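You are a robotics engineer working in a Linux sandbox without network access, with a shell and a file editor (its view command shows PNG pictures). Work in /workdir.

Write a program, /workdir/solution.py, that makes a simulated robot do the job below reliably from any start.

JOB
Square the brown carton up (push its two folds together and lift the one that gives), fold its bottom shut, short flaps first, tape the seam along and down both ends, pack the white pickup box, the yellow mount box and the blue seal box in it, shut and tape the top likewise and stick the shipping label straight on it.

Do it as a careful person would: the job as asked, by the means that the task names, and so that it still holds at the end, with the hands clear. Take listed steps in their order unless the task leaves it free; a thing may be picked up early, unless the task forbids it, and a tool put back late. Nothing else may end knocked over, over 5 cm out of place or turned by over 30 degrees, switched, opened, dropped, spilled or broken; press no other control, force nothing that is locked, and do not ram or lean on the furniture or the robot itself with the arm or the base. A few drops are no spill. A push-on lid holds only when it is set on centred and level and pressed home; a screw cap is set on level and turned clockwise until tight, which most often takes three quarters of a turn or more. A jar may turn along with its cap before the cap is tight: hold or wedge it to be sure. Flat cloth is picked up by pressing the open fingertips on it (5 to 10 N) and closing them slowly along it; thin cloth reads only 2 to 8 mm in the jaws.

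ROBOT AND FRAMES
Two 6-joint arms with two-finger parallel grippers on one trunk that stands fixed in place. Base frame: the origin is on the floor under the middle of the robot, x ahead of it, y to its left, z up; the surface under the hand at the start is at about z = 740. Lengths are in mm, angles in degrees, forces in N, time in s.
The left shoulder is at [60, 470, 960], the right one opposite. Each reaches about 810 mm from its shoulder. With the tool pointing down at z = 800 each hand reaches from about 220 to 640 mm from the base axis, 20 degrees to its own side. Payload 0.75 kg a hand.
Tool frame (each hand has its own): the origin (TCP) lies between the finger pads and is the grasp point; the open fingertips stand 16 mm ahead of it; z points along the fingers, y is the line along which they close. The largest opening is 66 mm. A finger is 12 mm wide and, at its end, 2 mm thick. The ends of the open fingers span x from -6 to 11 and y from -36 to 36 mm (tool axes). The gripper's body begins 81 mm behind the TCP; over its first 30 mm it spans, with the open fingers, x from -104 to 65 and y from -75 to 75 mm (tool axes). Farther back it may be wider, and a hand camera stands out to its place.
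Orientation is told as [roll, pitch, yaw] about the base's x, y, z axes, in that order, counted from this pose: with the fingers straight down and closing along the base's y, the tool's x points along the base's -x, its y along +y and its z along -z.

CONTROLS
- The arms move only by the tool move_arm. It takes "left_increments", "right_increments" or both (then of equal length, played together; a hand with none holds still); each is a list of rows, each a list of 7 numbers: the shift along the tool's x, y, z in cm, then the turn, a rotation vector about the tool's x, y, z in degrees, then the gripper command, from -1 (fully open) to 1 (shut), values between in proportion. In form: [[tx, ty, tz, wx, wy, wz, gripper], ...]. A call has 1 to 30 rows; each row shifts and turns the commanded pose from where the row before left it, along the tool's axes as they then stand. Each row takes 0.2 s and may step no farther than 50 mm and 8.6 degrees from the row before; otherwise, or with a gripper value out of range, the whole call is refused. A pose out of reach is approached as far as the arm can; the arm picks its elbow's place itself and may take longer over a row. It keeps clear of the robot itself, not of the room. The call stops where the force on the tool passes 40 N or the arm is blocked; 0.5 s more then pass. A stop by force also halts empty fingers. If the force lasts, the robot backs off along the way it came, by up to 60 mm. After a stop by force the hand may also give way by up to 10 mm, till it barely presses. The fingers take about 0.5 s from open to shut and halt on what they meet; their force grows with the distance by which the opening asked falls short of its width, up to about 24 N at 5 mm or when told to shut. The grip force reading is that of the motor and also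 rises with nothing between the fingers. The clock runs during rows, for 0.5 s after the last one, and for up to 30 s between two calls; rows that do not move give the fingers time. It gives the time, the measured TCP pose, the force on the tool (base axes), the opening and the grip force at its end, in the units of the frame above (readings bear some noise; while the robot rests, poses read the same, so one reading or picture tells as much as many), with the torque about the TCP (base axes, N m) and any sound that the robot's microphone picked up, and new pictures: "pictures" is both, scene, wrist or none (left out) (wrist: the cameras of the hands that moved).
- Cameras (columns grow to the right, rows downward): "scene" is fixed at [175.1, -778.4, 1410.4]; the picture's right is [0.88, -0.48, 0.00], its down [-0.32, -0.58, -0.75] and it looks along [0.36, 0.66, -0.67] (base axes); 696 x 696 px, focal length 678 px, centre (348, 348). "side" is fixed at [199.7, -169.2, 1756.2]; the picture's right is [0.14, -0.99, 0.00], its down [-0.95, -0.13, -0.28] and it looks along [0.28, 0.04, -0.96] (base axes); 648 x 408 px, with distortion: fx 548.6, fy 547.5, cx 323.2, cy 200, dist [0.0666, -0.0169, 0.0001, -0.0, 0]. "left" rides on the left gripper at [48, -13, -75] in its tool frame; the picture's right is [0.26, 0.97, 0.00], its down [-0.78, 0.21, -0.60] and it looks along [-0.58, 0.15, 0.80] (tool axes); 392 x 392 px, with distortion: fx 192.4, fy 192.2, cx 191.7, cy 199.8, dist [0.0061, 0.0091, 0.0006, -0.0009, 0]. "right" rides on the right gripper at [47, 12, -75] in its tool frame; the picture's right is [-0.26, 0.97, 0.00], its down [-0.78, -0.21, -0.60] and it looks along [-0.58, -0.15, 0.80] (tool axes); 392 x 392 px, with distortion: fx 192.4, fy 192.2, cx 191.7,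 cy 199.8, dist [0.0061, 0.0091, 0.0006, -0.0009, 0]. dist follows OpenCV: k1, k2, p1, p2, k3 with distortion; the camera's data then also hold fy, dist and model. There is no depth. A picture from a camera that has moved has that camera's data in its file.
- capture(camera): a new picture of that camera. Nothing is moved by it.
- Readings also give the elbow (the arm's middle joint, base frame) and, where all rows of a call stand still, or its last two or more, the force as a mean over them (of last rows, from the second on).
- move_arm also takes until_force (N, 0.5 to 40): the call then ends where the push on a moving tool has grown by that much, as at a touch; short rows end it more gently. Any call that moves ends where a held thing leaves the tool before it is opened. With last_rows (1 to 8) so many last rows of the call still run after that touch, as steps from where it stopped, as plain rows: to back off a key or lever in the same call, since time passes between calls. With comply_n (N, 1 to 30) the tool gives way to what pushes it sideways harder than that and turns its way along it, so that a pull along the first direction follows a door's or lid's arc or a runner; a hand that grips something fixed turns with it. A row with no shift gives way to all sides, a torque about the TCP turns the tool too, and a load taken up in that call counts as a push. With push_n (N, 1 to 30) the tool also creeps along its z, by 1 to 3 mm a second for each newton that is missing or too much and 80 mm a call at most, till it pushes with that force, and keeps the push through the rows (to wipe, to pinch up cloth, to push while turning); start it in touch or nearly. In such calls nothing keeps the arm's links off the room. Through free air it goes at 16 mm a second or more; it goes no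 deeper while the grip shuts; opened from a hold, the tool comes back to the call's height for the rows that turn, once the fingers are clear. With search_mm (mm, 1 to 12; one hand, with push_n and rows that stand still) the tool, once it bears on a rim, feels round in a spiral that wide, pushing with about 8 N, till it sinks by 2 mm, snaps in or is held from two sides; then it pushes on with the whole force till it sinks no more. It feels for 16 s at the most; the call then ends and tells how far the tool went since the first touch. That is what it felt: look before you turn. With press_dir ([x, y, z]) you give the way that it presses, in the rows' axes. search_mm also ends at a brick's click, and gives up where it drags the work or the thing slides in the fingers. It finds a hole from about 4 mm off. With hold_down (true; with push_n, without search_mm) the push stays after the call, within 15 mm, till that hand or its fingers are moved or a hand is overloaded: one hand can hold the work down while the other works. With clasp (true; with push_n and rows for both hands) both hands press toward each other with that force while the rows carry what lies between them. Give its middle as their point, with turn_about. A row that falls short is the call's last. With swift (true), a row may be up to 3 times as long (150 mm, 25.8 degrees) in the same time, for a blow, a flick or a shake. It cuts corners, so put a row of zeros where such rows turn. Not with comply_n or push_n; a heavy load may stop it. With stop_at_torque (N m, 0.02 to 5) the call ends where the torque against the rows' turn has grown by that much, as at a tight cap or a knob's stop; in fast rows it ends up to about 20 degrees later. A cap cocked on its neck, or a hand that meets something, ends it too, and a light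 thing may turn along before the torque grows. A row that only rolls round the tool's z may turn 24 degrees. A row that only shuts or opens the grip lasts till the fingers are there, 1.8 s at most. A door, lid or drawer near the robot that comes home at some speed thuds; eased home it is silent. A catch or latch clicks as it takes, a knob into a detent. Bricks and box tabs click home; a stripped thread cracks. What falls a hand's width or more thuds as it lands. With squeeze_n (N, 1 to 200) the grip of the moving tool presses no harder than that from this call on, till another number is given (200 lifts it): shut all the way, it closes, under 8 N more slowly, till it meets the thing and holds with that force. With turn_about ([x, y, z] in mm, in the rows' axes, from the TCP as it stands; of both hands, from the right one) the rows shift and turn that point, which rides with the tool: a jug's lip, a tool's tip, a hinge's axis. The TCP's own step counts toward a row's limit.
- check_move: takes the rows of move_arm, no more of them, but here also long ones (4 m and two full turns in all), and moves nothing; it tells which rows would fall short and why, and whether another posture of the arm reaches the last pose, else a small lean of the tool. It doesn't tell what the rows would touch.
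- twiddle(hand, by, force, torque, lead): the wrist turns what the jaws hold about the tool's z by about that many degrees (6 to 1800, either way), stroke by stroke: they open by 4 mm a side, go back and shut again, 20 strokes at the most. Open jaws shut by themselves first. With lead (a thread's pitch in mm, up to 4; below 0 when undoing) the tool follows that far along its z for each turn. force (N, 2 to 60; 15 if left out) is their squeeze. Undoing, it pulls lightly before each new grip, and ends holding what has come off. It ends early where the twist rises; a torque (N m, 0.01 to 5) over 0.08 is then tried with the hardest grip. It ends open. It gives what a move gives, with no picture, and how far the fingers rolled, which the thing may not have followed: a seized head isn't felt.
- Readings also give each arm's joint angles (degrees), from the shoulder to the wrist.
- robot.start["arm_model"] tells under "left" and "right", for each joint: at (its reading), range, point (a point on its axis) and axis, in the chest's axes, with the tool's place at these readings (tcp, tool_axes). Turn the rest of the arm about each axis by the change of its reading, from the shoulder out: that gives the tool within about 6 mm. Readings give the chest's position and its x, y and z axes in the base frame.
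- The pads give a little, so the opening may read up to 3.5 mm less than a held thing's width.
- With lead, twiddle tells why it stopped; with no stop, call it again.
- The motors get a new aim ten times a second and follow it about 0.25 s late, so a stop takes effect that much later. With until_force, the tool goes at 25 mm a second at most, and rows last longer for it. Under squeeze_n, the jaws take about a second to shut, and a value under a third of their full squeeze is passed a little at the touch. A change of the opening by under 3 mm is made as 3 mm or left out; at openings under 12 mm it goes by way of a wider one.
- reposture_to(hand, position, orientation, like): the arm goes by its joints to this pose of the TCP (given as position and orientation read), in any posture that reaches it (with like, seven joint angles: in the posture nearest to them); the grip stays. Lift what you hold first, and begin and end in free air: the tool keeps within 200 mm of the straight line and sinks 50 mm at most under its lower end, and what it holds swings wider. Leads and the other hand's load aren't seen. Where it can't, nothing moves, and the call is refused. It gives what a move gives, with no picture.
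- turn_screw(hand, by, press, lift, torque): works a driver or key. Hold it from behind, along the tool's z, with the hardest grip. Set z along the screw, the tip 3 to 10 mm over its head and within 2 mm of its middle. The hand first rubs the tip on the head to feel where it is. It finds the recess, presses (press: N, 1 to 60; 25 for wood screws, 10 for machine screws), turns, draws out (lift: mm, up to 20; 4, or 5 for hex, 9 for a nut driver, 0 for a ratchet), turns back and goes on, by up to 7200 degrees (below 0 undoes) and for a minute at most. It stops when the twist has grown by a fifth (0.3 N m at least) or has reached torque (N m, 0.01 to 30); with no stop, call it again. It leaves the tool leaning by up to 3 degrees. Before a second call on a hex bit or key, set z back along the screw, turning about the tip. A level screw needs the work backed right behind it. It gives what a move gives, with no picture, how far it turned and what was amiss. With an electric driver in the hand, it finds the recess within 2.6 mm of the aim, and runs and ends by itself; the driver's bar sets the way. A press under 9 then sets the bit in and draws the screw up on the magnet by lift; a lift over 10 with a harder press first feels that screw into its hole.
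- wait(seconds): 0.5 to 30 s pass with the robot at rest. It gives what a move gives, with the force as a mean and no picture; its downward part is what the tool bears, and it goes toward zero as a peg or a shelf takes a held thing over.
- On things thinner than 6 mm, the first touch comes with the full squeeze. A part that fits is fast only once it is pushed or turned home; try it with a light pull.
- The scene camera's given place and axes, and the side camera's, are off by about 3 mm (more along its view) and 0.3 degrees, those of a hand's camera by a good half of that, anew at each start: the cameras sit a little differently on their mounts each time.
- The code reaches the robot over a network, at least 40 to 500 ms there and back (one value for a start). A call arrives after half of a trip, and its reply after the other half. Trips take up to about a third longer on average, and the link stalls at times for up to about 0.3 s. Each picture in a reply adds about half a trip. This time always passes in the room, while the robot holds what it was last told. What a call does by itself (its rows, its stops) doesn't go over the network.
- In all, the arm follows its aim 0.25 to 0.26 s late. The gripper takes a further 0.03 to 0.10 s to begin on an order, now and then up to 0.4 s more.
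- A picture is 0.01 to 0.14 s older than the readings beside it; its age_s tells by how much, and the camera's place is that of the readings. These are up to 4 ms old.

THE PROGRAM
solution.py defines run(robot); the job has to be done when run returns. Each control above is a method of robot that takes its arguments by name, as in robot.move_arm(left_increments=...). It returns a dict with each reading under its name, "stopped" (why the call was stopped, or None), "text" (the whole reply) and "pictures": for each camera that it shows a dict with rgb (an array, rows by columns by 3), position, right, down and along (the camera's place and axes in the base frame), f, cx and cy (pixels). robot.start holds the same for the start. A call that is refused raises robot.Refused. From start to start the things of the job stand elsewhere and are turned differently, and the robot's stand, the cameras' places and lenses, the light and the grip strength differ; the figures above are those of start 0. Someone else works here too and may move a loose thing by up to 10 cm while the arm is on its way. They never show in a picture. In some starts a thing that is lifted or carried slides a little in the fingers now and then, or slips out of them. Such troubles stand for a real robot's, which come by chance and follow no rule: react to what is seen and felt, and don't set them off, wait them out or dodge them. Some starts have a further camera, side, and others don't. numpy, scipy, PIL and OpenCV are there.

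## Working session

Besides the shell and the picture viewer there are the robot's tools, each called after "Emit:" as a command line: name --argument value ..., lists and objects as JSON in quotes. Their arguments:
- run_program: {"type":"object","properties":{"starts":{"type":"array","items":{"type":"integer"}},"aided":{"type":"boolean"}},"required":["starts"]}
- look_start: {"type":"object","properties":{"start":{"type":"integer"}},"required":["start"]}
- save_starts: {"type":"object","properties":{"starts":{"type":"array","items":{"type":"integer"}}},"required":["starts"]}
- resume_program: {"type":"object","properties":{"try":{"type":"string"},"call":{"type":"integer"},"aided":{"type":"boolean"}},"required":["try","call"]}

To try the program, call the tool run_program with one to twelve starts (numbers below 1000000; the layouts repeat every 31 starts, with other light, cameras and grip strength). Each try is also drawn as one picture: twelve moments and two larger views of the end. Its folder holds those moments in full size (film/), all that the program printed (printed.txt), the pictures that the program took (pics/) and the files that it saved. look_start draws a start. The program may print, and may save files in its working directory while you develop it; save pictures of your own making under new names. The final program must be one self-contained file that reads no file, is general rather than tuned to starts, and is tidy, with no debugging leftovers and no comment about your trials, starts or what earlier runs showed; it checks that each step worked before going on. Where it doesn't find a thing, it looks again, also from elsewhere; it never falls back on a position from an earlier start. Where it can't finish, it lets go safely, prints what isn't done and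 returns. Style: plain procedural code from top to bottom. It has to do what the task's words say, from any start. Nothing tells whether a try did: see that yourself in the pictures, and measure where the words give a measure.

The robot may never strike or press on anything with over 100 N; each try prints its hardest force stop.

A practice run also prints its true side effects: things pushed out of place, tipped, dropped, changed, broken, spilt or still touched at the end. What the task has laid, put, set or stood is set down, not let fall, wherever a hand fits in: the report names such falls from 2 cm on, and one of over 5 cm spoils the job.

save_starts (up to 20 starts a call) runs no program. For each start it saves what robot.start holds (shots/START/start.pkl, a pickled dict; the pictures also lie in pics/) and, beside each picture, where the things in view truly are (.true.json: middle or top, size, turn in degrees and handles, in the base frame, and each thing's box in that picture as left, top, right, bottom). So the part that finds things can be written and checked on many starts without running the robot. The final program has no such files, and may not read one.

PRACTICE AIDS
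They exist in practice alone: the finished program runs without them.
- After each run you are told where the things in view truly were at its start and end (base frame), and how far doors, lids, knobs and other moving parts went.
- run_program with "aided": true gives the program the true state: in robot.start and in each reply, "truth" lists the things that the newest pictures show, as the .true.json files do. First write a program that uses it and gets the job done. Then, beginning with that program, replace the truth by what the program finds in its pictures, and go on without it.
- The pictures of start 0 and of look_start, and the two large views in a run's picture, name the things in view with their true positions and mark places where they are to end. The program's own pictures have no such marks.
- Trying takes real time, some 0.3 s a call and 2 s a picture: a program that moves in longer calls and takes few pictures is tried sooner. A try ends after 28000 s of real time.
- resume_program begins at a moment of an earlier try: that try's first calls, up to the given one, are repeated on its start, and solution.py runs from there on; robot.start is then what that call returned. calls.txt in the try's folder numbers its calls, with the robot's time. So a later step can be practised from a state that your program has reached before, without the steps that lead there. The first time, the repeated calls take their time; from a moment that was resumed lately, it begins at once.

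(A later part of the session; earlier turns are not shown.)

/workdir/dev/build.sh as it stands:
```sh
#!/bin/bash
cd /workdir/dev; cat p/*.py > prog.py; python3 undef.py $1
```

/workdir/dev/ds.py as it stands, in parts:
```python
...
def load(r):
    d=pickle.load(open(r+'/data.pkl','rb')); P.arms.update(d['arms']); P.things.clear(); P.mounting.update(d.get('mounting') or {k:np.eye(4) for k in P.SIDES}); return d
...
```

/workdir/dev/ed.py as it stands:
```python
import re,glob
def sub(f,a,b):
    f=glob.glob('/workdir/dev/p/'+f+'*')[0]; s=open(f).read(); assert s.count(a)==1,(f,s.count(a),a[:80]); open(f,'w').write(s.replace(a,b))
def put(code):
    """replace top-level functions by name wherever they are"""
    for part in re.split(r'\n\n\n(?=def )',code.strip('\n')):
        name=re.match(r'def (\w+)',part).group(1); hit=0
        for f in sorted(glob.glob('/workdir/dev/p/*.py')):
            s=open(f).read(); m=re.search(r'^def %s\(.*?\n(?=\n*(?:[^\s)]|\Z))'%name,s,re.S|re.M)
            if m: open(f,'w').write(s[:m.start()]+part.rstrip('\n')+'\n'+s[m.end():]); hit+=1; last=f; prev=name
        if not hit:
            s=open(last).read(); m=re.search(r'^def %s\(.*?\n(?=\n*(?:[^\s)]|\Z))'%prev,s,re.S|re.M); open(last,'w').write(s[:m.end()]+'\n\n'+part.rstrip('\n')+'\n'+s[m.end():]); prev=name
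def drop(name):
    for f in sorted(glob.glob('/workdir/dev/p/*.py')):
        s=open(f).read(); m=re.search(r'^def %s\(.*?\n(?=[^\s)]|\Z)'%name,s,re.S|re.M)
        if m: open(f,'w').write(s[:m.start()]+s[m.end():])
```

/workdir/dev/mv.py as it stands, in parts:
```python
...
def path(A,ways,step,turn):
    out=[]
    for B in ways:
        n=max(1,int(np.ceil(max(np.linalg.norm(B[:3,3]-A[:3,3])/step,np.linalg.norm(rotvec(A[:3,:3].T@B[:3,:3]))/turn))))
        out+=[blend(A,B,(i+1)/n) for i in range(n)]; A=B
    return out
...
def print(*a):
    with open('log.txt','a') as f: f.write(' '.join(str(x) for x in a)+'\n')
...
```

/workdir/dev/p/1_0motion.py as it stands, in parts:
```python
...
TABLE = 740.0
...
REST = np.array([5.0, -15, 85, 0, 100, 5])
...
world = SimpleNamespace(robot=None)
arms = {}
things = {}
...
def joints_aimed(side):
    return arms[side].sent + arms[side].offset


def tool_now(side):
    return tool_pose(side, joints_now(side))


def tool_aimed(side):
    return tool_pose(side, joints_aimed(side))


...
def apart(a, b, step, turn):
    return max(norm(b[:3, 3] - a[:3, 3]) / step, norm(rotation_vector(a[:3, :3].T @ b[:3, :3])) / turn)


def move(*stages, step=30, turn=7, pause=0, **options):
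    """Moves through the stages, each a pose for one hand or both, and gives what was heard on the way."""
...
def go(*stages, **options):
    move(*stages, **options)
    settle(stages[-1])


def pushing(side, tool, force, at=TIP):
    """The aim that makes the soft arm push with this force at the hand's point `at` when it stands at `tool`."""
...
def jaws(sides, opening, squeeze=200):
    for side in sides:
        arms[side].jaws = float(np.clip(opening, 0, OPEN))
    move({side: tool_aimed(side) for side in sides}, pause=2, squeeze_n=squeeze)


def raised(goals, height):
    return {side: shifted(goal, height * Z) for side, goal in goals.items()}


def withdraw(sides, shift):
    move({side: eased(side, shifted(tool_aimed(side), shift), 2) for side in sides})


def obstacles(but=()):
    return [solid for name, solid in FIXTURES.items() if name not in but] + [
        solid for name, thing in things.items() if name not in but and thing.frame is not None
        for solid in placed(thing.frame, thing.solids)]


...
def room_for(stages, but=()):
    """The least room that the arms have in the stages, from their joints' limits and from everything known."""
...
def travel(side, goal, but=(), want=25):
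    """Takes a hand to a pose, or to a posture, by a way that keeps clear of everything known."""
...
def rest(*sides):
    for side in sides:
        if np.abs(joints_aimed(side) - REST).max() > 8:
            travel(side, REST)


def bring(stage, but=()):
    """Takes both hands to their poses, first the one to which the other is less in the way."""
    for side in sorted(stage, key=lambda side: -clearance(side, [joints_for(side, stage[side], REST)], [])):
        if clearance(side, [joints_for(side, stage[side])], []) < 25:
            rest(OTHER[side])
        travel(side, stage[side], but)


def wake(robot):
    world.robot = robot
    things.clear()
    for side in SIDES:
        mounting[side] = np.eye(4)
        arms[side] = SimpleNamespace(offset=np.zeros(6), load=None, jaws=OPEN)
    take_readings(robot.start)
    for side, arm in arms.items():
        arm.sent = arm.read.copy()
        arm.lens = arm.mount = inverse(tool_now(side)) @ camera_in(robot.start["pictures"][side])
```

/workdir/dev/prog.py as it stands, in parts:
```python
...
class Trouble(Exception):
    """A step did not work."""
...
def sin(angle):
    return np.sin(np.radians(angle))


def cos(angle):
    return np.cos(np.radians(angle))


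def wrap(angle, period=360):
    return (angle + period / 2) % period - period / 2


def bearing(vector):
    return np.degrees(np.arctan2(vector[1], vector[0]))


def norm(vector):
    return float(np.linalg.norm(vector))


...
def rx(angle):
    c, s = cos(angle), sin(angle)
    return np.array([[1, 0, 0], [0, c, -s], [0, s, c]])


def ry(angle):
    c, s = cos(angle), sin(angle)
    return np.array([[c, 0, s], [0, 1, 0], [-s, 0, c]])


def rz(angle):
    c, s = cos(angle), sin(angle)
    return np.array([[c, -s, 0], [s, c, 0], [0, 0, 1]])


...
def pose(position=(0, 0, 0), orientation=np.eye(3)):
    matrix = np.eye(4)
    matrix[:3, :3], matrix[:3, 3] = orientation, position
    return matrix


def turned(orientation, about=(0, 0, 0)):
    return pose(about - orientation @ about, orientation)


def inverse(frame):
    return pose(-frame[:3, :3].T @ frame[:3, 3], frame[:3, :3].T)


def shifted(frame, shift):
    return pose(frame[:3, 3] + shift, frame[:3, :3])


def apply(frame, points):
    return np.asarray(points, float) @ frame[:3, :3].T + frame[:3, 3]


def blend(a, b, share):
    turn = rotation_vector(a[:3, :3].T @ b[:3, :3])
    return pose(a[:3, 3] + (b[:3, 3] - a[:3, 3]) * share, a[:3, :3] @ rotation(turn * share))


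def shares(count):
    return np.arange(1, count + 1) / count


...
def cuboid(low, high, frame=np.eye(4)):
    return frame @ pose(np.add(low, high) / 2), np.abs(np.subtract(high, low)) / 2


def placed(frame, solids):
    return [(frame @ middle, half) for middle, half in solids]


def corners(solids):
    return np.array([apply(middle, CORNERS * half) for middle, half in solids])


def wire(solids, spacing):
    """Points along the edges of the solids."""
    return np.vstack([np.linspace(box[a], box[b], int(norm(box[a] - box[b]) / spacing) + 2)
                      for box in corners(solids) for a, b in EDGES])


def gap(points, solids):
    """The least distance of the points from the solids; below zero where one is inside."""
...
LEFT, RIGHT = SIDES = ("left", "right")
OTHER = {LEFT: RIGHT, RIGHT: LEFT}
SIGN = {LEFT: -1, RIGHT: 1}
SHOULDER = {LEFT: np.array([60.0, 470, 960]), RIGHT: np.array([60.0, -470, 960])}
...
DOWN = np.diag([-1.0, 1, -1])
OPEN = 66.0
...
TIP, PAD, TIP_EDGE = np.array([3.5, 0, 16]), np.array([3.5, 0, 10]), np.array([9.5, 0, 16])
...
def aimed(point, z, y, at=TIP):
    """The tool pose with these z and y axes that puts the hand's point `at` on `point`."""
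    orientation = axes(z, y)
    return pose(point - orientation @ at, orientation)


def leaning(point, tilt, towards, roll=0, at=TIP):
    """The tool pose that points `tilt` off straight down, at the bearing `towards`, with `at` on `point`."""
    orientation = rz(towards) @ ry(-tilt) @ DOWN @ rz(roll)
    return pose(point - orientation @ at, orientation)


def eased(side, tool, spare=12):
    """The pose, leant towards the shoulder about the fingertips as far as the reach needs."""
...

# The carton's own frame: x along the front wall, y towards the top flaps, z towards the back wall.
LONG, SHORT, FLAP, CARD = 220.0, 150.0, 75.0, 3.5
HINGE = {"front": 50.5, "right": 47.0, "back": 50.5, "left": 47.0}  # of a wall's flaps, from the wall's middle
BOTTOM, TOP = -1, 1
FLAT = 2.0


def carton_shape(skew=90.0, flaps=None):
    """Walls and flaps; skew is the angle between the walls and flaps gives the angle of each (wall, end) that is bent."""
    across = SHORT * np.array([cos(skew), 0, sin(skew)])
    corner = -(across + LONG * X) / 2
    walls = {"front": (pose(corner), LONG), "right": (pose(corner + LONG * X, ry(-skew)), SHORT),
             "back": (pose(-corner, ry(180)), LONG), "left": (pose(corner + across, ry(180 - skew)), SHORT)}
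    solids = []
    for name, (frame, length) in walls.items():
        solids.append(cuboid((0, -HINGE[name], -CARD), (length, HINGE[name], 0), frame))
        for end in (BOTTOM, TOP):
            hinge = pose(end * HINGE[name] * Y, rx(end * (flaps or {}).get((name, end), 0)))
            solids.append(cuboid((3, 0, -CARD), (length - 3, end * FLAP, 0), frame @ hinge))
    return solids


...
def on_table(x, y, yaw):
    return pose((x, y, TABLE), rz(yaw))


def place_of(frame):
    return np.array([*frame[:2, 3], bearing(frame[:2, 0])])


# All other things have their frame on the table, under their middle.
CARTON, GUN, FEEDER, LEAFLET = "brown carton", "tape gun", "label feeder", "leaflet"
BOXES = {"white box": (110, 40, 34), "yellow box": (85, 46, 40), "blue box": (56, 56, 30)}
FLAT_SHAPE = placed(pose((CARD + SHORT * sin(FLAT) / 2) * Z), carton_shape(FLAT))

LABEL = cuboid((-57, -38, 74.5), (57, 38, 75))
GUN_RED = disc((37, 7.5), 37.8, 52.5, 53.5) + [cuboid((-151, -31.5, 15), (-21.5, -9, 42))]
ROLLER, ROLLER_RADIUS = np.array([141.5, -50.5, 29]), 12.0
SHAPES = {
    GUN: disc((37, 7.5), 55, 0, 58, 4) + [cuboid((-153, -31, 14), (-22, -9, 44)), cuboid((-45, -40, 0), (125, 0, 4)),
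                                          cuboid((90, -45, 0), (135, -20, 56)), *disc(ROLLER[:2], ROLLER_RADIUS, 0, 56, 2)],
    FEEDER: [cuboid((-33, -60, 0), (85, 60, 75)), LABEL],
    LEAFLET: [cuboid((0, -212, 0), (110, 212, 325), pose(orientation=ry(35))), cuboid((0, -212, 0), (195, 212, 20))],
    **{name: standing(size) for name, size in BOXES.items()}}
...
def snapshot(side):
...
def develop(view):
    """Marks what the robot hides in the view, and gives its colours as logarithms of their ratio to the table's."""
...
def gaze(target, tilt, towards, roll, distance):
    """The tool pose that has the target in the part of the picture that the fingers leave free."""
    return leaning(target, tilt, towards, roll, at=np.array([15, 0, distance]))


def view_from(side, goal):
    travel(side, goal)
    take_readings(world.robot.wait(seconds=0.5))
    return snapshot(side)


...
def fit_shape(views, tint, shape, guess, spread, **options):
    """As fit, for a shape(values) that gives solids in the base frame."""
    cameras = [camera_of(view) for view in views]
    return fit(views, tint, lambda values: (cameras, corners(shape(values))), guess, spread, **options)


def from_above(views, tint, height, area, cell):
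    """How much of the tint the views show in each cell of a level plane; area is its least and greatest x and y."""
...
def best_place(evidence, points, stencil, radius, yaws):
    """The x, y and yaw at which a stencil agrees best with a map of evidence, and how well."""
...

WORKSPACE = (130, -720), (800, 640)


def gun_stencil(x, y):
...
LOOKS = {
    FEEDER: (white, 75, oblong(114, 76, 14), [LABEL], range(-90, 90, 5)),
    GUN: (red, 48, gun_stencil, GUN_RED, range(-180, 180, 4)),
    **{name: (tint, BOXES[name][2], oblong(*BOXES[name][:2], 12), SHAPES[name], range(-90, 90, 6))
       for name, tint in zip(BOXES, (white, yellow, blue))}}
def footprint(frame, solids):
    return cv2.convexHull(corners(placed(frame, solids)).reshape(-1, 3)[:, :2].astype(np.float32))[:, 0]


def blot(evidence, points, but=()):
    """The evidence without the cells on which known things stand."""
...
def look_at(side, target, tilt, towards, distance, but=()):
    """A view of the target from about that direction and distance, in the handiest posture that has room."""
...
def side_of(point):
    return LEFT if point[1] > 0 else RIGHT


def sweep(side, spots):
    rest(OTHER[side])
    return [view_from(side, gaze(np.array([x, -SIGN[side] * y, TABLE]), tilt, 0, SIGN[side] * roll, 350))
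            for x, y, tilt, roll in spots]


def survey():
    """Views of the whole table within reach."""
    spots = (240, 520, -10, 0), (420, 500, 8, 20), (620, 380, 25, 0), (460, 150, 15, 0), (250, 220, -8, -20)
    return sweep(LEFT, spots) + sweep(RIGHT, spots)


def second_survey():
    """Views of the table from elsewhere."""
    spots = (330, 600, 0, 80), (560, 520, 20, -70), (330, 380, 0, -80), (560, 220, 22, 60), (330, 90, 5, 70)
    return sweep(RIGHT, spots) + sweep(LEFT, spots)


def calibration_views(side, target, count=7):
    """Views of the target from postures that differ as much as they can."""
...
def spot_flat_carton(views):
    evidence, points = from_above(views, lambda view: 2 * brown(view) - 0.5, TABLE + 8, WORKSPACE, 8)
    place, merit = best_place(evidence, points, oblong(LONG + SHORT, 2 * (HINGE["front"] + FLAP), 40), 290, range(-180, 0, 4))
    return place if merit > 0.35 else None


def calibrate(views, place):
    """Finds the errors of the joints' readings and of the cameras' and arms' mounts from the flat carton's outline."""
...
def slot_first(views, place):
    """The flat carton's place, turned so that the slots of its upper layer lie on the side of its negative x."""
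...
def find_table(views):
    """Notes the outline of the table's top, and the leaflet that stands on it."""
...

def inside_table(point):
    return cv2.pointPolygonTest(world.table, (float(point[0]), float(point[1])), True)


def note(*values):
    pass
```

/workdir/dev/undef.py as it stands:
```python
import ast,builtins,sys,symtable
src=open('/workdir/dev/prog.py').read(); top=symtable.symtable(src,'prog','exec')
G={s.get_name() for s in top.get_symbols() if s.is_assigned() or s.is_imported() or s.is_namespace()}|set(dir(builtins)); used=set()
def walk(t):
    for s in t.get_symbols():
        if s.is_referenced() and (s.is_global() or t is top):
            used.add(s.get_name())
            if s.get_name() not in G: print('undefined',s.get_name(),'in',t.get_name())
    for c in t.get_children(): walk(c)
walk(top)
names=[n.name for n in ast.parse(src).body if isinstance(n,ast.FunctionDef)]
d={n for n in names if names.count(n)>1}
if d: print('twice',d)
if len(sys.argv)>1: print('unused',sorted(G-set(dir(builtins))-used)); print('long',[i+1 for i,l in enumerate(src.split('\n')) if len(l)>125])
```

```bash
cd /workdir/dev; cat > /tmp/e.py <<'E'
import sys; sys.path.insert(0,'/workdir/dev')
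from ed import *
put('''
def locate(name, views, area=WORKSPACE, least_support=0.55):
    """The frame of a thing that the views show within the area, or None."""
    tint, height, stencil, solids, yaws = LOOKS[name]
    evidence, points = from_above(views, tint, TABLE + height, area, 3)
    place, merit = best_place(blot(evidence, points, [name]), points, stencil, 175 if name == GUN else 80, yaws)
    place, support, in_sight = fit_shape(views, tint, lambda values: placed(on_table(*values), solids), place,
                                         np.array([5, 5, 5]), reaches=(5, 3, 2.5))
    note(name, place, merit, support, in_sight)
    return on_table(*place) if merit > 0.28 and support >= least_support and in_sight > 25 else None
''')
put('''
def sweep(side, spots):
    rest(OTHER[side])
    views = []
    for x, y, tilt, roll in spots:
        goal = gaze(np.array([x, -SIGN[side] * y, TABLE]), tilt, 0, SIGN[side] * roll, 350)
        if room_for([{side: goal}]) > 15:
            views.append(view_from(side, goal))
    return views
''')
put('''
def inside_table(point):
    return cv2.pointPolygonTest(world.table, (float(point[0]), float(point[1])), True)


def find_things():
    things.clear()
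    things["unseen"] = SimpleNamespace(frame=np.eye(4), solids=UNSEEN)
    views = survey()
    if spot_flat_carton(views) is None:
        views += second_survey()
    place = spot_flat_carton(views)
    if place is None:
        raise Trouble("the flat carton is not in sight")
    for side in (RIGHT, LEFT):
        views += calibration_views(side, np.array([*place[:2], TABLE]))
    place, support = calibrate(views, place)
    note("calibrated", place, support)
    if support < 0.85:
        raise Trouble("the views of the flat carton do not agree")
    views = [develop(view) for view in views]
    del things["unseen"]
    things[CARTON] = SimpleNamespace(upright=False, skew=FLAT, flaps={})
    set_carton(slot_first(views, place))
    for name in LOOKS:
        things[name] = SimpleNamespace(frame=None, solids=SHAPES[name])
    for name in (FEEDER, GUN):
        things[name].frame = locate(name, views, least_support=0.3)
    find_table(views)
    for name in BOXES:
        things[name].frame = locate(name, views, least_support=0)
    for name in LOOKS:
        if things[name].frame is None:
            search(name)
    world.home_of_gun = things[GUN].frame


def search(name):
    things[name].frame, views = None, []
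    for look in (second_survey, survey):
        views += look()
        things[name].frame = locate(name, views, least_support=0 if name in BOXES else 0.3)
        if things[name].frame is not None:
            return
    raise Trouble(f"the {name} is not in sight")


def inspect(name, side):
    """Looks at a thing from just above, and follows it up if it is not where it was."""
    thing = things[name]
    for attempt in range(5):
        middle = apply(thing.frame, LOOKS[name][1] * Z)
        distance = (190 if name == GUN else 120) + 70 * (attempt % 2)
        view = look_at(side, middle, 5, bearing(middle - SHOULDER[side]), distance)
        frame = locate(name, [view], (middle[:2] - 290, middle[:2] + 290))
        if frame is not None:
            moved, thing.frame = norm(frame[:2, 3] - middle[:2]), frame
            if moved < 25:
                return
        elif attempt == 1:
            search(name)
    raise Trouble(f"the {name} is not clearly seen")
''')
sub('3_','''WORKSPACE = (130, -720), (800, 640)
''','''WORKSPACE = (130, -720), (800, 640)
UNSEEN = [cuboid((0, -900, 700), (900, 900, 830)), cuboid((590, -900, 700), (900, 900, 1010))]
''')
sub('1a','''BOTTOM, TOP = -1, 1
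FLAT = 2.0
''','''OPEN_END, FAR_END = -1, 1  # the end that is being worked on, and the other one
FLAT = 2.0
''')
sub('1a','for end in (BOTTOM, TOP):','for end in (OPEN_END, FAR_END):')
sub('1a',"y towards the top flaps, z towards the back wall.","y towards the far end, z towards the back wall.")
put('''
def place_of(frame):
    return np.array([*frame[:2, 3], bearing(frame[:2, 0])])


def carton_frame(place, upright, solids):
    """The frame of a carton that lies on its front wall, or stands on its far end, at this x, y and yaw."""
    attitude = pose(orientation=rx(-90 * upright))
    return on_table(*place) @ shifted(attitude, -corners(placed(attitude, solids))[..., 2].min() * Z)


def set_carton(place=None):
    carton = things[CARTON]
    carton.solids = carton_shape(carton.skew, carton.flaps)
    carton.frame = carton_frame(place_of(carton.frame) if place is None else place, carton.upright, carton.solids)
''')
E
python3 /tmp/e.py
cat > p/4_handling.py <<'E'


# ---------------------------------------------------------------- picking up and putting down

GRIP_DEPTH = 13
GUN_HANDLE = 22


def gun_hold(droop=40):
    """The gun's frame in the tool's; it is gripped at a slant, and can pivot between the pads."""
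    return pose(orientation=ry(-droop) @ np.diag([1.0, -1, -1])) @ pose((48, 20, -24))


def holds_for(name):
    """The ways to hold a thing, each as its frame in the tool's frame."""
    if name == GUN:
        return [gun_hold()]
    length, width, height = BOXES[name]
    hold = pose((TIP[0] + (length - width) / 8, 0, TIP[2] - GRIP_DEPTH + height), DOWN)
    return [hold @ pose(orientation=rz(turn)) for turn in range(0, 360, 90 if length == width else 180)]


def grasp_room(name, side, frame, hold):
    tool = frame @ inverse(hold)
    return room_for([{side: tool}, {side: shifted(tool, 45 * Z)}], [name, "table"])


def over(side, tool, height):
    return eased(side, shifted(tool, height * Z))


def gripping(side, width):
    return width - 6 < arms[side].opening < width + 4


def pick(name, side, later=lambda hold: 999):
    """Takes a thing up; later(hold) tells how much room that hold leaves where the thing is to go."""
    thing, arm = things[name], arms[side]
    width = GUN_HANDLE if name == GUN else BOXES[name][1]
    jaws([side], OPEN)
    for _ in range(4):
        inspect(name, side)
        hold = max(holds_for(name), key=lambda hold: min(grasp_room(name, side, thing.frame, hold), later(hold)))
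        tool = thing.frame @ inverse(hold)
        travel(side, over(side, tool, 70))
        go({side: shifted(tool, (45 if name == GUN else 32) * Z)}, step=15)
        middle = thing.frame[:2, 3]
        frame = locate(name, [snapshot(side)], (middle - 200, middle + 200), 0.45)
        if frame is not None and norm(frame[:2, 3] - middle) < 10:
            tool = min((frame @ inverse(other) for other in holds_for(name)), key=lambda other: apart(other, tool, 1, 1))
            go({side: shifted(tool, 25 * Z)}, step=10)
            lower(side, tool)
            if tool_now(side)[2, 3] < tool[2, 3] + 7:
                jaws([side], 0, 200 if name == GUN else 10)
                if gripping(side, width):
                    arm.held, arm.hold, arm.origin = name, hold, tool @ hold
                    arm.load, thing.frame = apply(hold, wire(thing.solids, 15)), None
                    move({side: over(side, tool, 60)}, step=10)
                    return
                jaws([side], OPEN)
        move({side: over(side, tool, 70)}, step=20)
    raise Trouble(f"the {name} could not be gripped")


def lower(side, tool):
    """Takes the hand straight to a pose near by, with the allowance for sag that its aim has now."""
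    move({side: shifted(tool, tool_aimed(side)[:3, 3] - tool_now(side)[:3, 3])}, step=7)


def let_go(side, opening=OPEN):
    arm = arms[side]
    things[arm.held].frame = on_table(*place_of(tool_now(side) @ arm.hold))
    arm.held = arm.load = None
    jaws([side], opening)


def put(side, frame):
    """Sets the held thing down on the table."""
    arm = arms[side]
    tool = frame @ inverse(arm.hold)
    travel(side, over(side, tool, 100 if arm.held == GUN else 70))
    go({side: shifted(tool, (60 if arm.held == GUN else 20) * Z)}, step=15)
    move({side: tool}, step=8)
    if tool_now(side)[2, 3] > tool[2, 3] + 3:
        lower(side, shifted(tool, -2 * Z))
    let_go(side)
    move({side: shifted(tool, 35 * Z)}, {side: over(side, tool, 80)}, step=15)


def free_place(name, side, zones):
    """The nearest place for a thing that is on the table, out of the zones, and where the hand can get at it."""
    thing, solids = things[name], obstacles([name, "table"]) + zones
    x, y, yaw = place_of(thing.frame)
    outline_of_thing, choice = wire(thing.solids, 25), []
    turns = range(-45, 46, 15) if name == GUN else (0, 45, 90, 135)
    for spot in product(range(200, 660, 20), range(-640, 641, 20), yaw + np.array(turns)):
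        if 180 < norm(spot[:2] - SHOULDER[side][:2]) < 530 and inside_table(spot) > 45:
            choice.append((norm(np.subtract(spot, (x, y, yaw))), spot))
    for room, (_, spot) in product((28, 12), sorted(choice)):
        frame = on_table(*spot)
        if (gap(apply(frame, outline_of_thing), solids) > room
                and min(map(inside_table, footprint(frame, thing.solids))) > 10
                and max(grasp_room(name, side, frame, hold) for hold in holds_for(name)) > room / 2):
            return frame
    raise Trouble(f"there is no free place for the {name}")


def clear(zones):
    """Moves the boxes and the gun that are in the zones out of them."""
    for name in (GUN, *BOXES):
        thing = things[name]
        if name not in world.packed and gap(apply(thing.frame, wire(thing.solids, 10)), zones) < 0:
            side = LEFT if name == GUN else side_of(thing.frame[:2, 3] + (0, 100))
            rest(OTHER[side])
            frame = free_place(name, side, zones)
            pick(name, side, lambda hold: grasp_room(name, side, frame, hold))
            put(side, frame)
E
cat > p/5_erect.py <<'E'


# ---------------------------------------------------------------- erecting the carton

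ACROSS = -90.0  # the carton's yaw when its long walls face the robot


def carton_views(sides):
    carton, views = things[CARTON], []
    middle = carton.frame[:3, 3]
    for side in sides:
        tilt = 15 if carton.skew < 15 else 45
        views.append(look_at(side, middle, tilt, bearing(middle - SHOULDER[side]), 290))
        if OTHER[side] in sides:
            rest(side)
    return views


def fit_carton(views, starts, slack=1.0):
    """Fits the carton's place, its skew and its bent flaps to the views, beginning at each x, y, yaw and skew."""
    carton = things[CARTON]
    bent = [flap for flap, angle in carton.flaps.items() if angle < 75]

    def shape(values):
        solids = carton_shape(values[3], {**carton.flaps, **dict(zip(bent, values[4:]))})
        return placed(carton_frame(values[:3], carton.upright, solids), solids)

    spread = np.array([15, 15, 5, 1.5 if carton.upright else 8] + [6] * len(bent))
    reaches = (14 * slack, 8, 4, 2.5)
    values, support, in_sight = max((fit_shape(views, brown, shape, [*start, *map(carton.flaps.get, bent)], spread,
                                               reaches=reaches) for start in starts), key=lambda result: result[1])
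    note(CARTON, values, support, in_sight)
    if support < 0.6 or in_sight < 60:
        return False
    carton.skew = max(values[3], FLAT)
    carton.flaps.update(zip(bent, values[4:]))
    set_carton(values[:3])
    return True


def measure_carton(skews=()):
    """Finds the carton anew with both hands' cameras; skews are those that it may have besides the last one."""
    carton, views = things[CARTON], []
    place, skews = place_of(carton.frame), (carton.skew, *skews)
    for more in (lambda: carton_views(sorted(SIDES, key=lambda side: np.abs(joints_aimed(side) - REST).max(), reverse=True)),
                 second_survey):
        views += more()
        if fit_carton(views, [(*place, skew) for skew in skews]):
            return
        shifts = product((-70, 0, 70), (-70, 0, 70), (0,))
        if fit_carton(views, [(*place + shift, skew) for shift in shifts for skew in skews], 2.5):
            return
    raise Trouble("the carton is not as expected")


def pressing_flat(place, sides, lead):
    """Open fingertips on the flat carton; the hands keep clear of each other while it turns by `lead`."""
    frame, spacing = on_table(*place), 100 * (len(sides) - 1)
    return {side: eased(side, frame @ leaning((SIGN[side] * spacing, 0, 3.4 * CARD), 0, 90 + 25 * SIGN[side] + lead))
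            for side in sides}


def drag(start, end, sides, lead):
    """Slides the flat carton over the table under the pressing fingertips."""
    stage = pressing_flat(start, sides, lead)
    jaws(sides, OPEN)
    bring({side: over(side, tool, 45) for side, tool in stage.items()})
    go(raised(stage, 12), step=12)
    lags = {side: (tool_aimed(side)[:3, 3] - tool_now(side)[:3, 3]) * (1, 1, 0) for side in sides}
    count = int(max(norm((end - start)[:2]) / 25, abs(end[2] - start[2]) / 10)) + 1
    for share in (0, *shares(count), 1, 1):
        stage = pressing_flat(start + (end - start) * share, sides, lead)
        move({side: pushing(side, shifted(stage[side], lags[side]), -5.5 * Z) for side in sides}, step=9)
        for side in sides:
            lag = lags[side] + 0.7 * (apply(stage[side], TIP) - apply(tool_now(side), TIP)) * (1, 1, 0)
            lags[side] = lag / max(1, norm(lag) / 45)
    move({side: pushing(side, tool_now(side), -4 * Z) for side in sides}, step=12)
    move({side: over(side, tool_now(side), 50) for side in sides}, step=15)
    set_carton(end)


def next_drag(start, goal, but=()):
    """The stroke that takes the flat carton nearest to its goal, of those that have room."""
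    solids, edges, choice = obstacles([CARTON, "table", "stand", *but]), wire(FLAT_SHAPE[::3] + FLAT_SHAPE[1::3], 40), []
    turn = np.clip(goal[2] - start[2], -35, 35)
    for along, sideways, turning, sides in product((1, 0.5, 0), (1, 0.5, 0), (1, 0.5, 0), (SIDES, [RIGHT], [LEFT])):
        end = start + np.array([along, sideways, 0]) * (goal - start) + (0, 0, turning * turn)
        if len(sides) == 2 or not turning:
            choice.append((norm((goal - end) * (1, 1, 4)) + 20 * (len(sides) == 1), end, sides))
    for _, end, sides in sorted(choice, key=lambda entry: entry[0]):
        places, lead = np.linspace(start, end, 4), ACROSS - (start[2] + end[2]) / 2
        stages = [pressing_flat(place, sides, lead) for place in places]
        if (max(abs(tool[2, 2] + 1) for stage in stages for tool in stage.values()) < 1 - cos(10)
                and min(gap(apply(on_table(*place), edges), solids) for place in places[1:]) > 3
                and room_for(stages, [CARTON, "table", *but]) > 10):
            return end, sides, lead
    raise Trouble("the flat carton cannot be slid into place")


def slide_into_place():
    for _ in range(9):
        measure_carton()
        start = place_of(things[CARTON].frame)
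        start[2] = ACROSS + wrap(start[2] - ACROSS)
        if (np.abs(world.flat_place - start) < (12, 15, 5)).all():
            return
        drag(start, *next_drag(start, world.flat_place))
    raise Trouble("the flat carton does not follow the fingers")


def left_fold(place, skew):
    """The frame on the table under the fold at the left end of the front wall."""
    return on_table(*place) @ pose(-(LONG + SHORT * cos(skew)) / 2 * X)


def at_left_fold(fold, x, z):
    return fold @ leaning((x - 3, 0, z), 50, 0, 90, at=TIP - 2 * Y)


def at_right_fold(fold, x, z):
    return fold @ leaning((x + 8.5, 0, z), 46, 180, at=TIP_EDGE)


def push_folds_together(force):
    """Squeezes the flat carton between its two folds, lifts the right one, and swings it up."""
    fold = left_fold(place_of(things[CARTON].frame), FLAT)
    width = LONG + SHORT

    def both(out, low, x, z):
        return {LEFT: at_left_fold(fold, -out, low), RIGHT: at_right_fold(fold, x + out, z)}

    def squeeze(x, z, push):
        stage = both(0, -2, x, z)
        move({side: pushing(side, stage[side], -SIGN[side] * push * fold[:3, 0]) for side in SIDES}, step=6)
        note("squeeze", push, *(apply(inverse(fold) @ tool_now(side), TIP) for side in SIDES))

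    jaws(SIDES, 0)
    bring(both(15, 70, width, 70))
    go(both(10, 12, width, 12))
    move(both(8, -3, width, -3), step=4)
    for z, push in ((0, 4), (0, 12), (0, force), (10, force), (18, force)):
        squeeze(width, z, push)
    for skew, push in ((14, 16), (22, 11), (32, 7), (45, 4), (60, 3), (75, 2), (88, 2), (97, 2)):
        squeeze(LONG + SHORT * cos(skew), SHORT * sin(skew) - 4, push)
    move({RIGHT: at_right_fold(fold, LONG + 40, SHORT)}, {RIGHT: at_right_fold(fold, width, SHORT - 10)}, step=8)
    move({LEFT: at_left_fold(fold, -20, 15)}, {LEFT: at_left_fold(fold, -70, 110)}, step=15)
    things[CARTON].skew = 38.0
    set_carton(place_of(fold @ pose((LONG + SHORT * cos(38)) / 2 * X)))


def overbend():
    """Swings the walls well past square, so that they spring back to square."""
    carton = things[CARTON]
    fold, start = left_fold(place_of(carton.frame), carton.skew), min(carton.skew, 85)

    def fork(skew, tilt=18, inward=58, lift=0, push=0, press=0):
        corner = np.array([LONG + 6 + SHORT * cos(skew) - inward, 0, 2 * CARD + SHORT * sin(skew) + lift])
        tool = fold @ leaning(corner, tilt, 180, 90, at=np.array([0, OPEN / 2 + 1, TIP[2]]))
        return {RIGHT: pushing(RIGHT, tool, -push * fold[:3, 0] - press * Z)}

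    jaws([LEFT], 0)
    jaws([RIGHT], OPEN)
    bring({LEFT: at_left_fold(fold, -35, 40), **fork(start, inward=45, lift=55)})
    go({LEFT: at_left_fold(fold, -12, 10)})
    move({LEFT: pushing(LEFT, at_left_fold(fold, -4, -3), 2 * fold[:3, 0])}, step=5)
    move(fork(start, inward=45, lift=8), step=8)
    move(*(fork(skew, lift=6, push=3) for skew in np.linspace(start + 2, 90, 6)), fork(92, push=3, press=10), step=8)
    move({LEFT: at_left_fold(fold, -30, 15)}, {LEFT: at_left_fold(fold, -150, 200)}, step=20)
    rest(LEFT)
    move(*(fork(skew, tilt, 58 - (skew - 90) / 5, push=2, press=8) for skew, tilt in ((110, 18), (125, 15), (142, 11))), step=8)
    note("overbent", apply(inverse(fold) @ tool_now(RIGHT), TIP))
    move(*(fork(skew, tilt, 50, lift) for skew, tilt, lift in ((130, 14, 0), (110, 18, 4), (90, 18, 8), (70, 18, 15), (55, 18, 25))), step=8)
    withdraw([RIGHT], 90 * Z + 50 * fold[:3, 0])
    carton.skew = 85.0
    set_carton(place_of(fold @ pose((LONG + SHORT * cos(85)) / 2 * X)))


def square_up():
    carton = things[CARTON]
    for force in (21, 21, 23, 24, 24, 24):
        if carton.skew < 15:
            slide_into_place()
            push_folds_together(force)
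        else:
            overbend()
        measure_carton(skews=(FLAT, 20, 55, 75))
        if carton.skew > 76:
            return
    raise Trouble("the carton does not stay square")


def stand_up():
    """Takes the lying carton by the short flaps of its open end and stands it on its far end."""
    carton = things[CARTON]
    start = carton.frame
    end = carton_frame((*world.spot, ACROSS), True, carton.solids)
    edge = np.array([0, end[2, 3] - TABLE, -SHORT / 2 - CARD])
    wall = np.array([cos(carton.skew), 0, sin(carton.skew)])

    def pinch(frame, tilt=45, back=0):
        way = sin(tilt) * Y - cos(tilt) * wall
        middle = OPEN_END * (HINGE["left"] + FLAP - 15) * Y - 5 * wall - back * way
        return {side: frame @ aimed(middle + SIGN[side] * (LONG + CARD) / 2 * X, way, np.cross(wall, Y), PAD) for side in SIDES}

    def tipped(angle):
        return end @ turned(rx(angle), edge)

    def carried(share):
        frame = blend(start, tipped(25), share)
        return shifted(frame, (TABLE - apply(frame, edge)[2] + min(15, 60 * share)) * Z)

    jaws(SIDES, 36)
    bring(raised(pinch(start, back=75), 50))
    move(pinch(start, back=75))
    go(pinch(start, back=35))
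    go(pinch(start), step=12)
    jaws(SIDES, 0, 10)
    note("pinched", arms[LEFT].opening, arms[RIGHT].opening)
    if not all(0.8 < arms[side].opening < 8 for side in SIDES):
        raise Trouble("a short flap is not between the fingers")
    move(*(pinch(carried(share)) for share in shares(12)), step=20, turn=8)
    move(pinch(tipped(25)), step=8)
    jaws(SIDES, 0, 3)
    move(*(raised(pinch(tipped(angle), 70 - angle), -4) for angle in (16, 8, 0)), step=8, pause=2)
    jaws(SIDES, 33)
    move({side: eased(side, shifted(tool, (-10, 0, 45)), 2) for side, tool in pinch(end, 85).items()})
    carton.upright = True
    set_carton(place_of(end))
    measure_carton()
E
sed -i 's/SimpleNamespace(offset=np.zeros(6), load=None, jaws=OPEN)/SimpleNamespace(offset=np.zeros(6), held=None, load=None, jaws=OPEN)/; s/    world.robot = robot$/    world.robot, world.packed = robot, []/' p/1_0motion.py; ./build.sh; python3 - <<'E'
import pickle,glob
d=pickle.load(open(glob.glob('/workdir/runs/039*')[0]+'/log.pkl','rb'))
print([(l['r'].get('left_opening'),l['r'].get('right_opening'),l['r'].get('left_gripper_force')) for l in d[-14:]])
d=pickle.load(open(glob.glob('/workdir/runs/059*')[0]+'/log.pkl','rb'))
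print(sorted(set(l['r'].get('left_opening') for l in d[-60:])))
d=pickle.load(open(glob.glob('/workdir/runs/065*')[0]+'/log.pkl','rb'))
print([(l['r'].get('right_opening')) for l in d[-45:]])
d=pickle.load(open(glob.glob('/workdir/runs/067*')[0]+'/log.pkl','rb'))
print(sorted(set(l['r'].get('left_opening') for l in d[-60:])),sorted(set(l['r'].get('right_opening') for l in d[-70:])))
E
```

```text
[(36.0, 36.0, 0.1), (36.0, 36.0, 0.0), (36.0, 36.0, 0.0), (36.0, 36.0, 0.1), (36.0, 36.0, 0.1), (2.9, 2.9, 8.7), (2.9, 2.9, 9.9), (2.9, 2.9, 9.4), (3.2, 3.1, 3.9), (3.4, 3.4, 4.4), (3.4, 3.4, 3.8), (3.2, 3.4, 3.6), (33.2, 33.3, 0.0), (33.2, 33.3, 0.1)]
[0.0, 21.8, 22.0, 22.5, 23.5, 23.7, 65.9]
[33.0, 33.0, 33.0, 33.0, 2.8, 0.0, 0.0, 0.0, 0.0, 0.0, 0.0, 0.0, 0.0, 0.0, 0.0, 0.0, 0.0, 0.0, 0.0, 0.1, 1.1, 1.5, 1.5, 1.5, 1.7, 1.8, 6.4, 7.4, 7.7, 7.7, 7.7, 7.7, 7.7, 7.7, 7.7, 7.7, 7.7, 7.7, 7.7, 7.7, 7.7, 7.7, 7.7, 7.7, 7.7]
[0.0, 45.4, 55.4, 65.9] [0.0, 39.3, 49.3, 65.8, 65.9]
```

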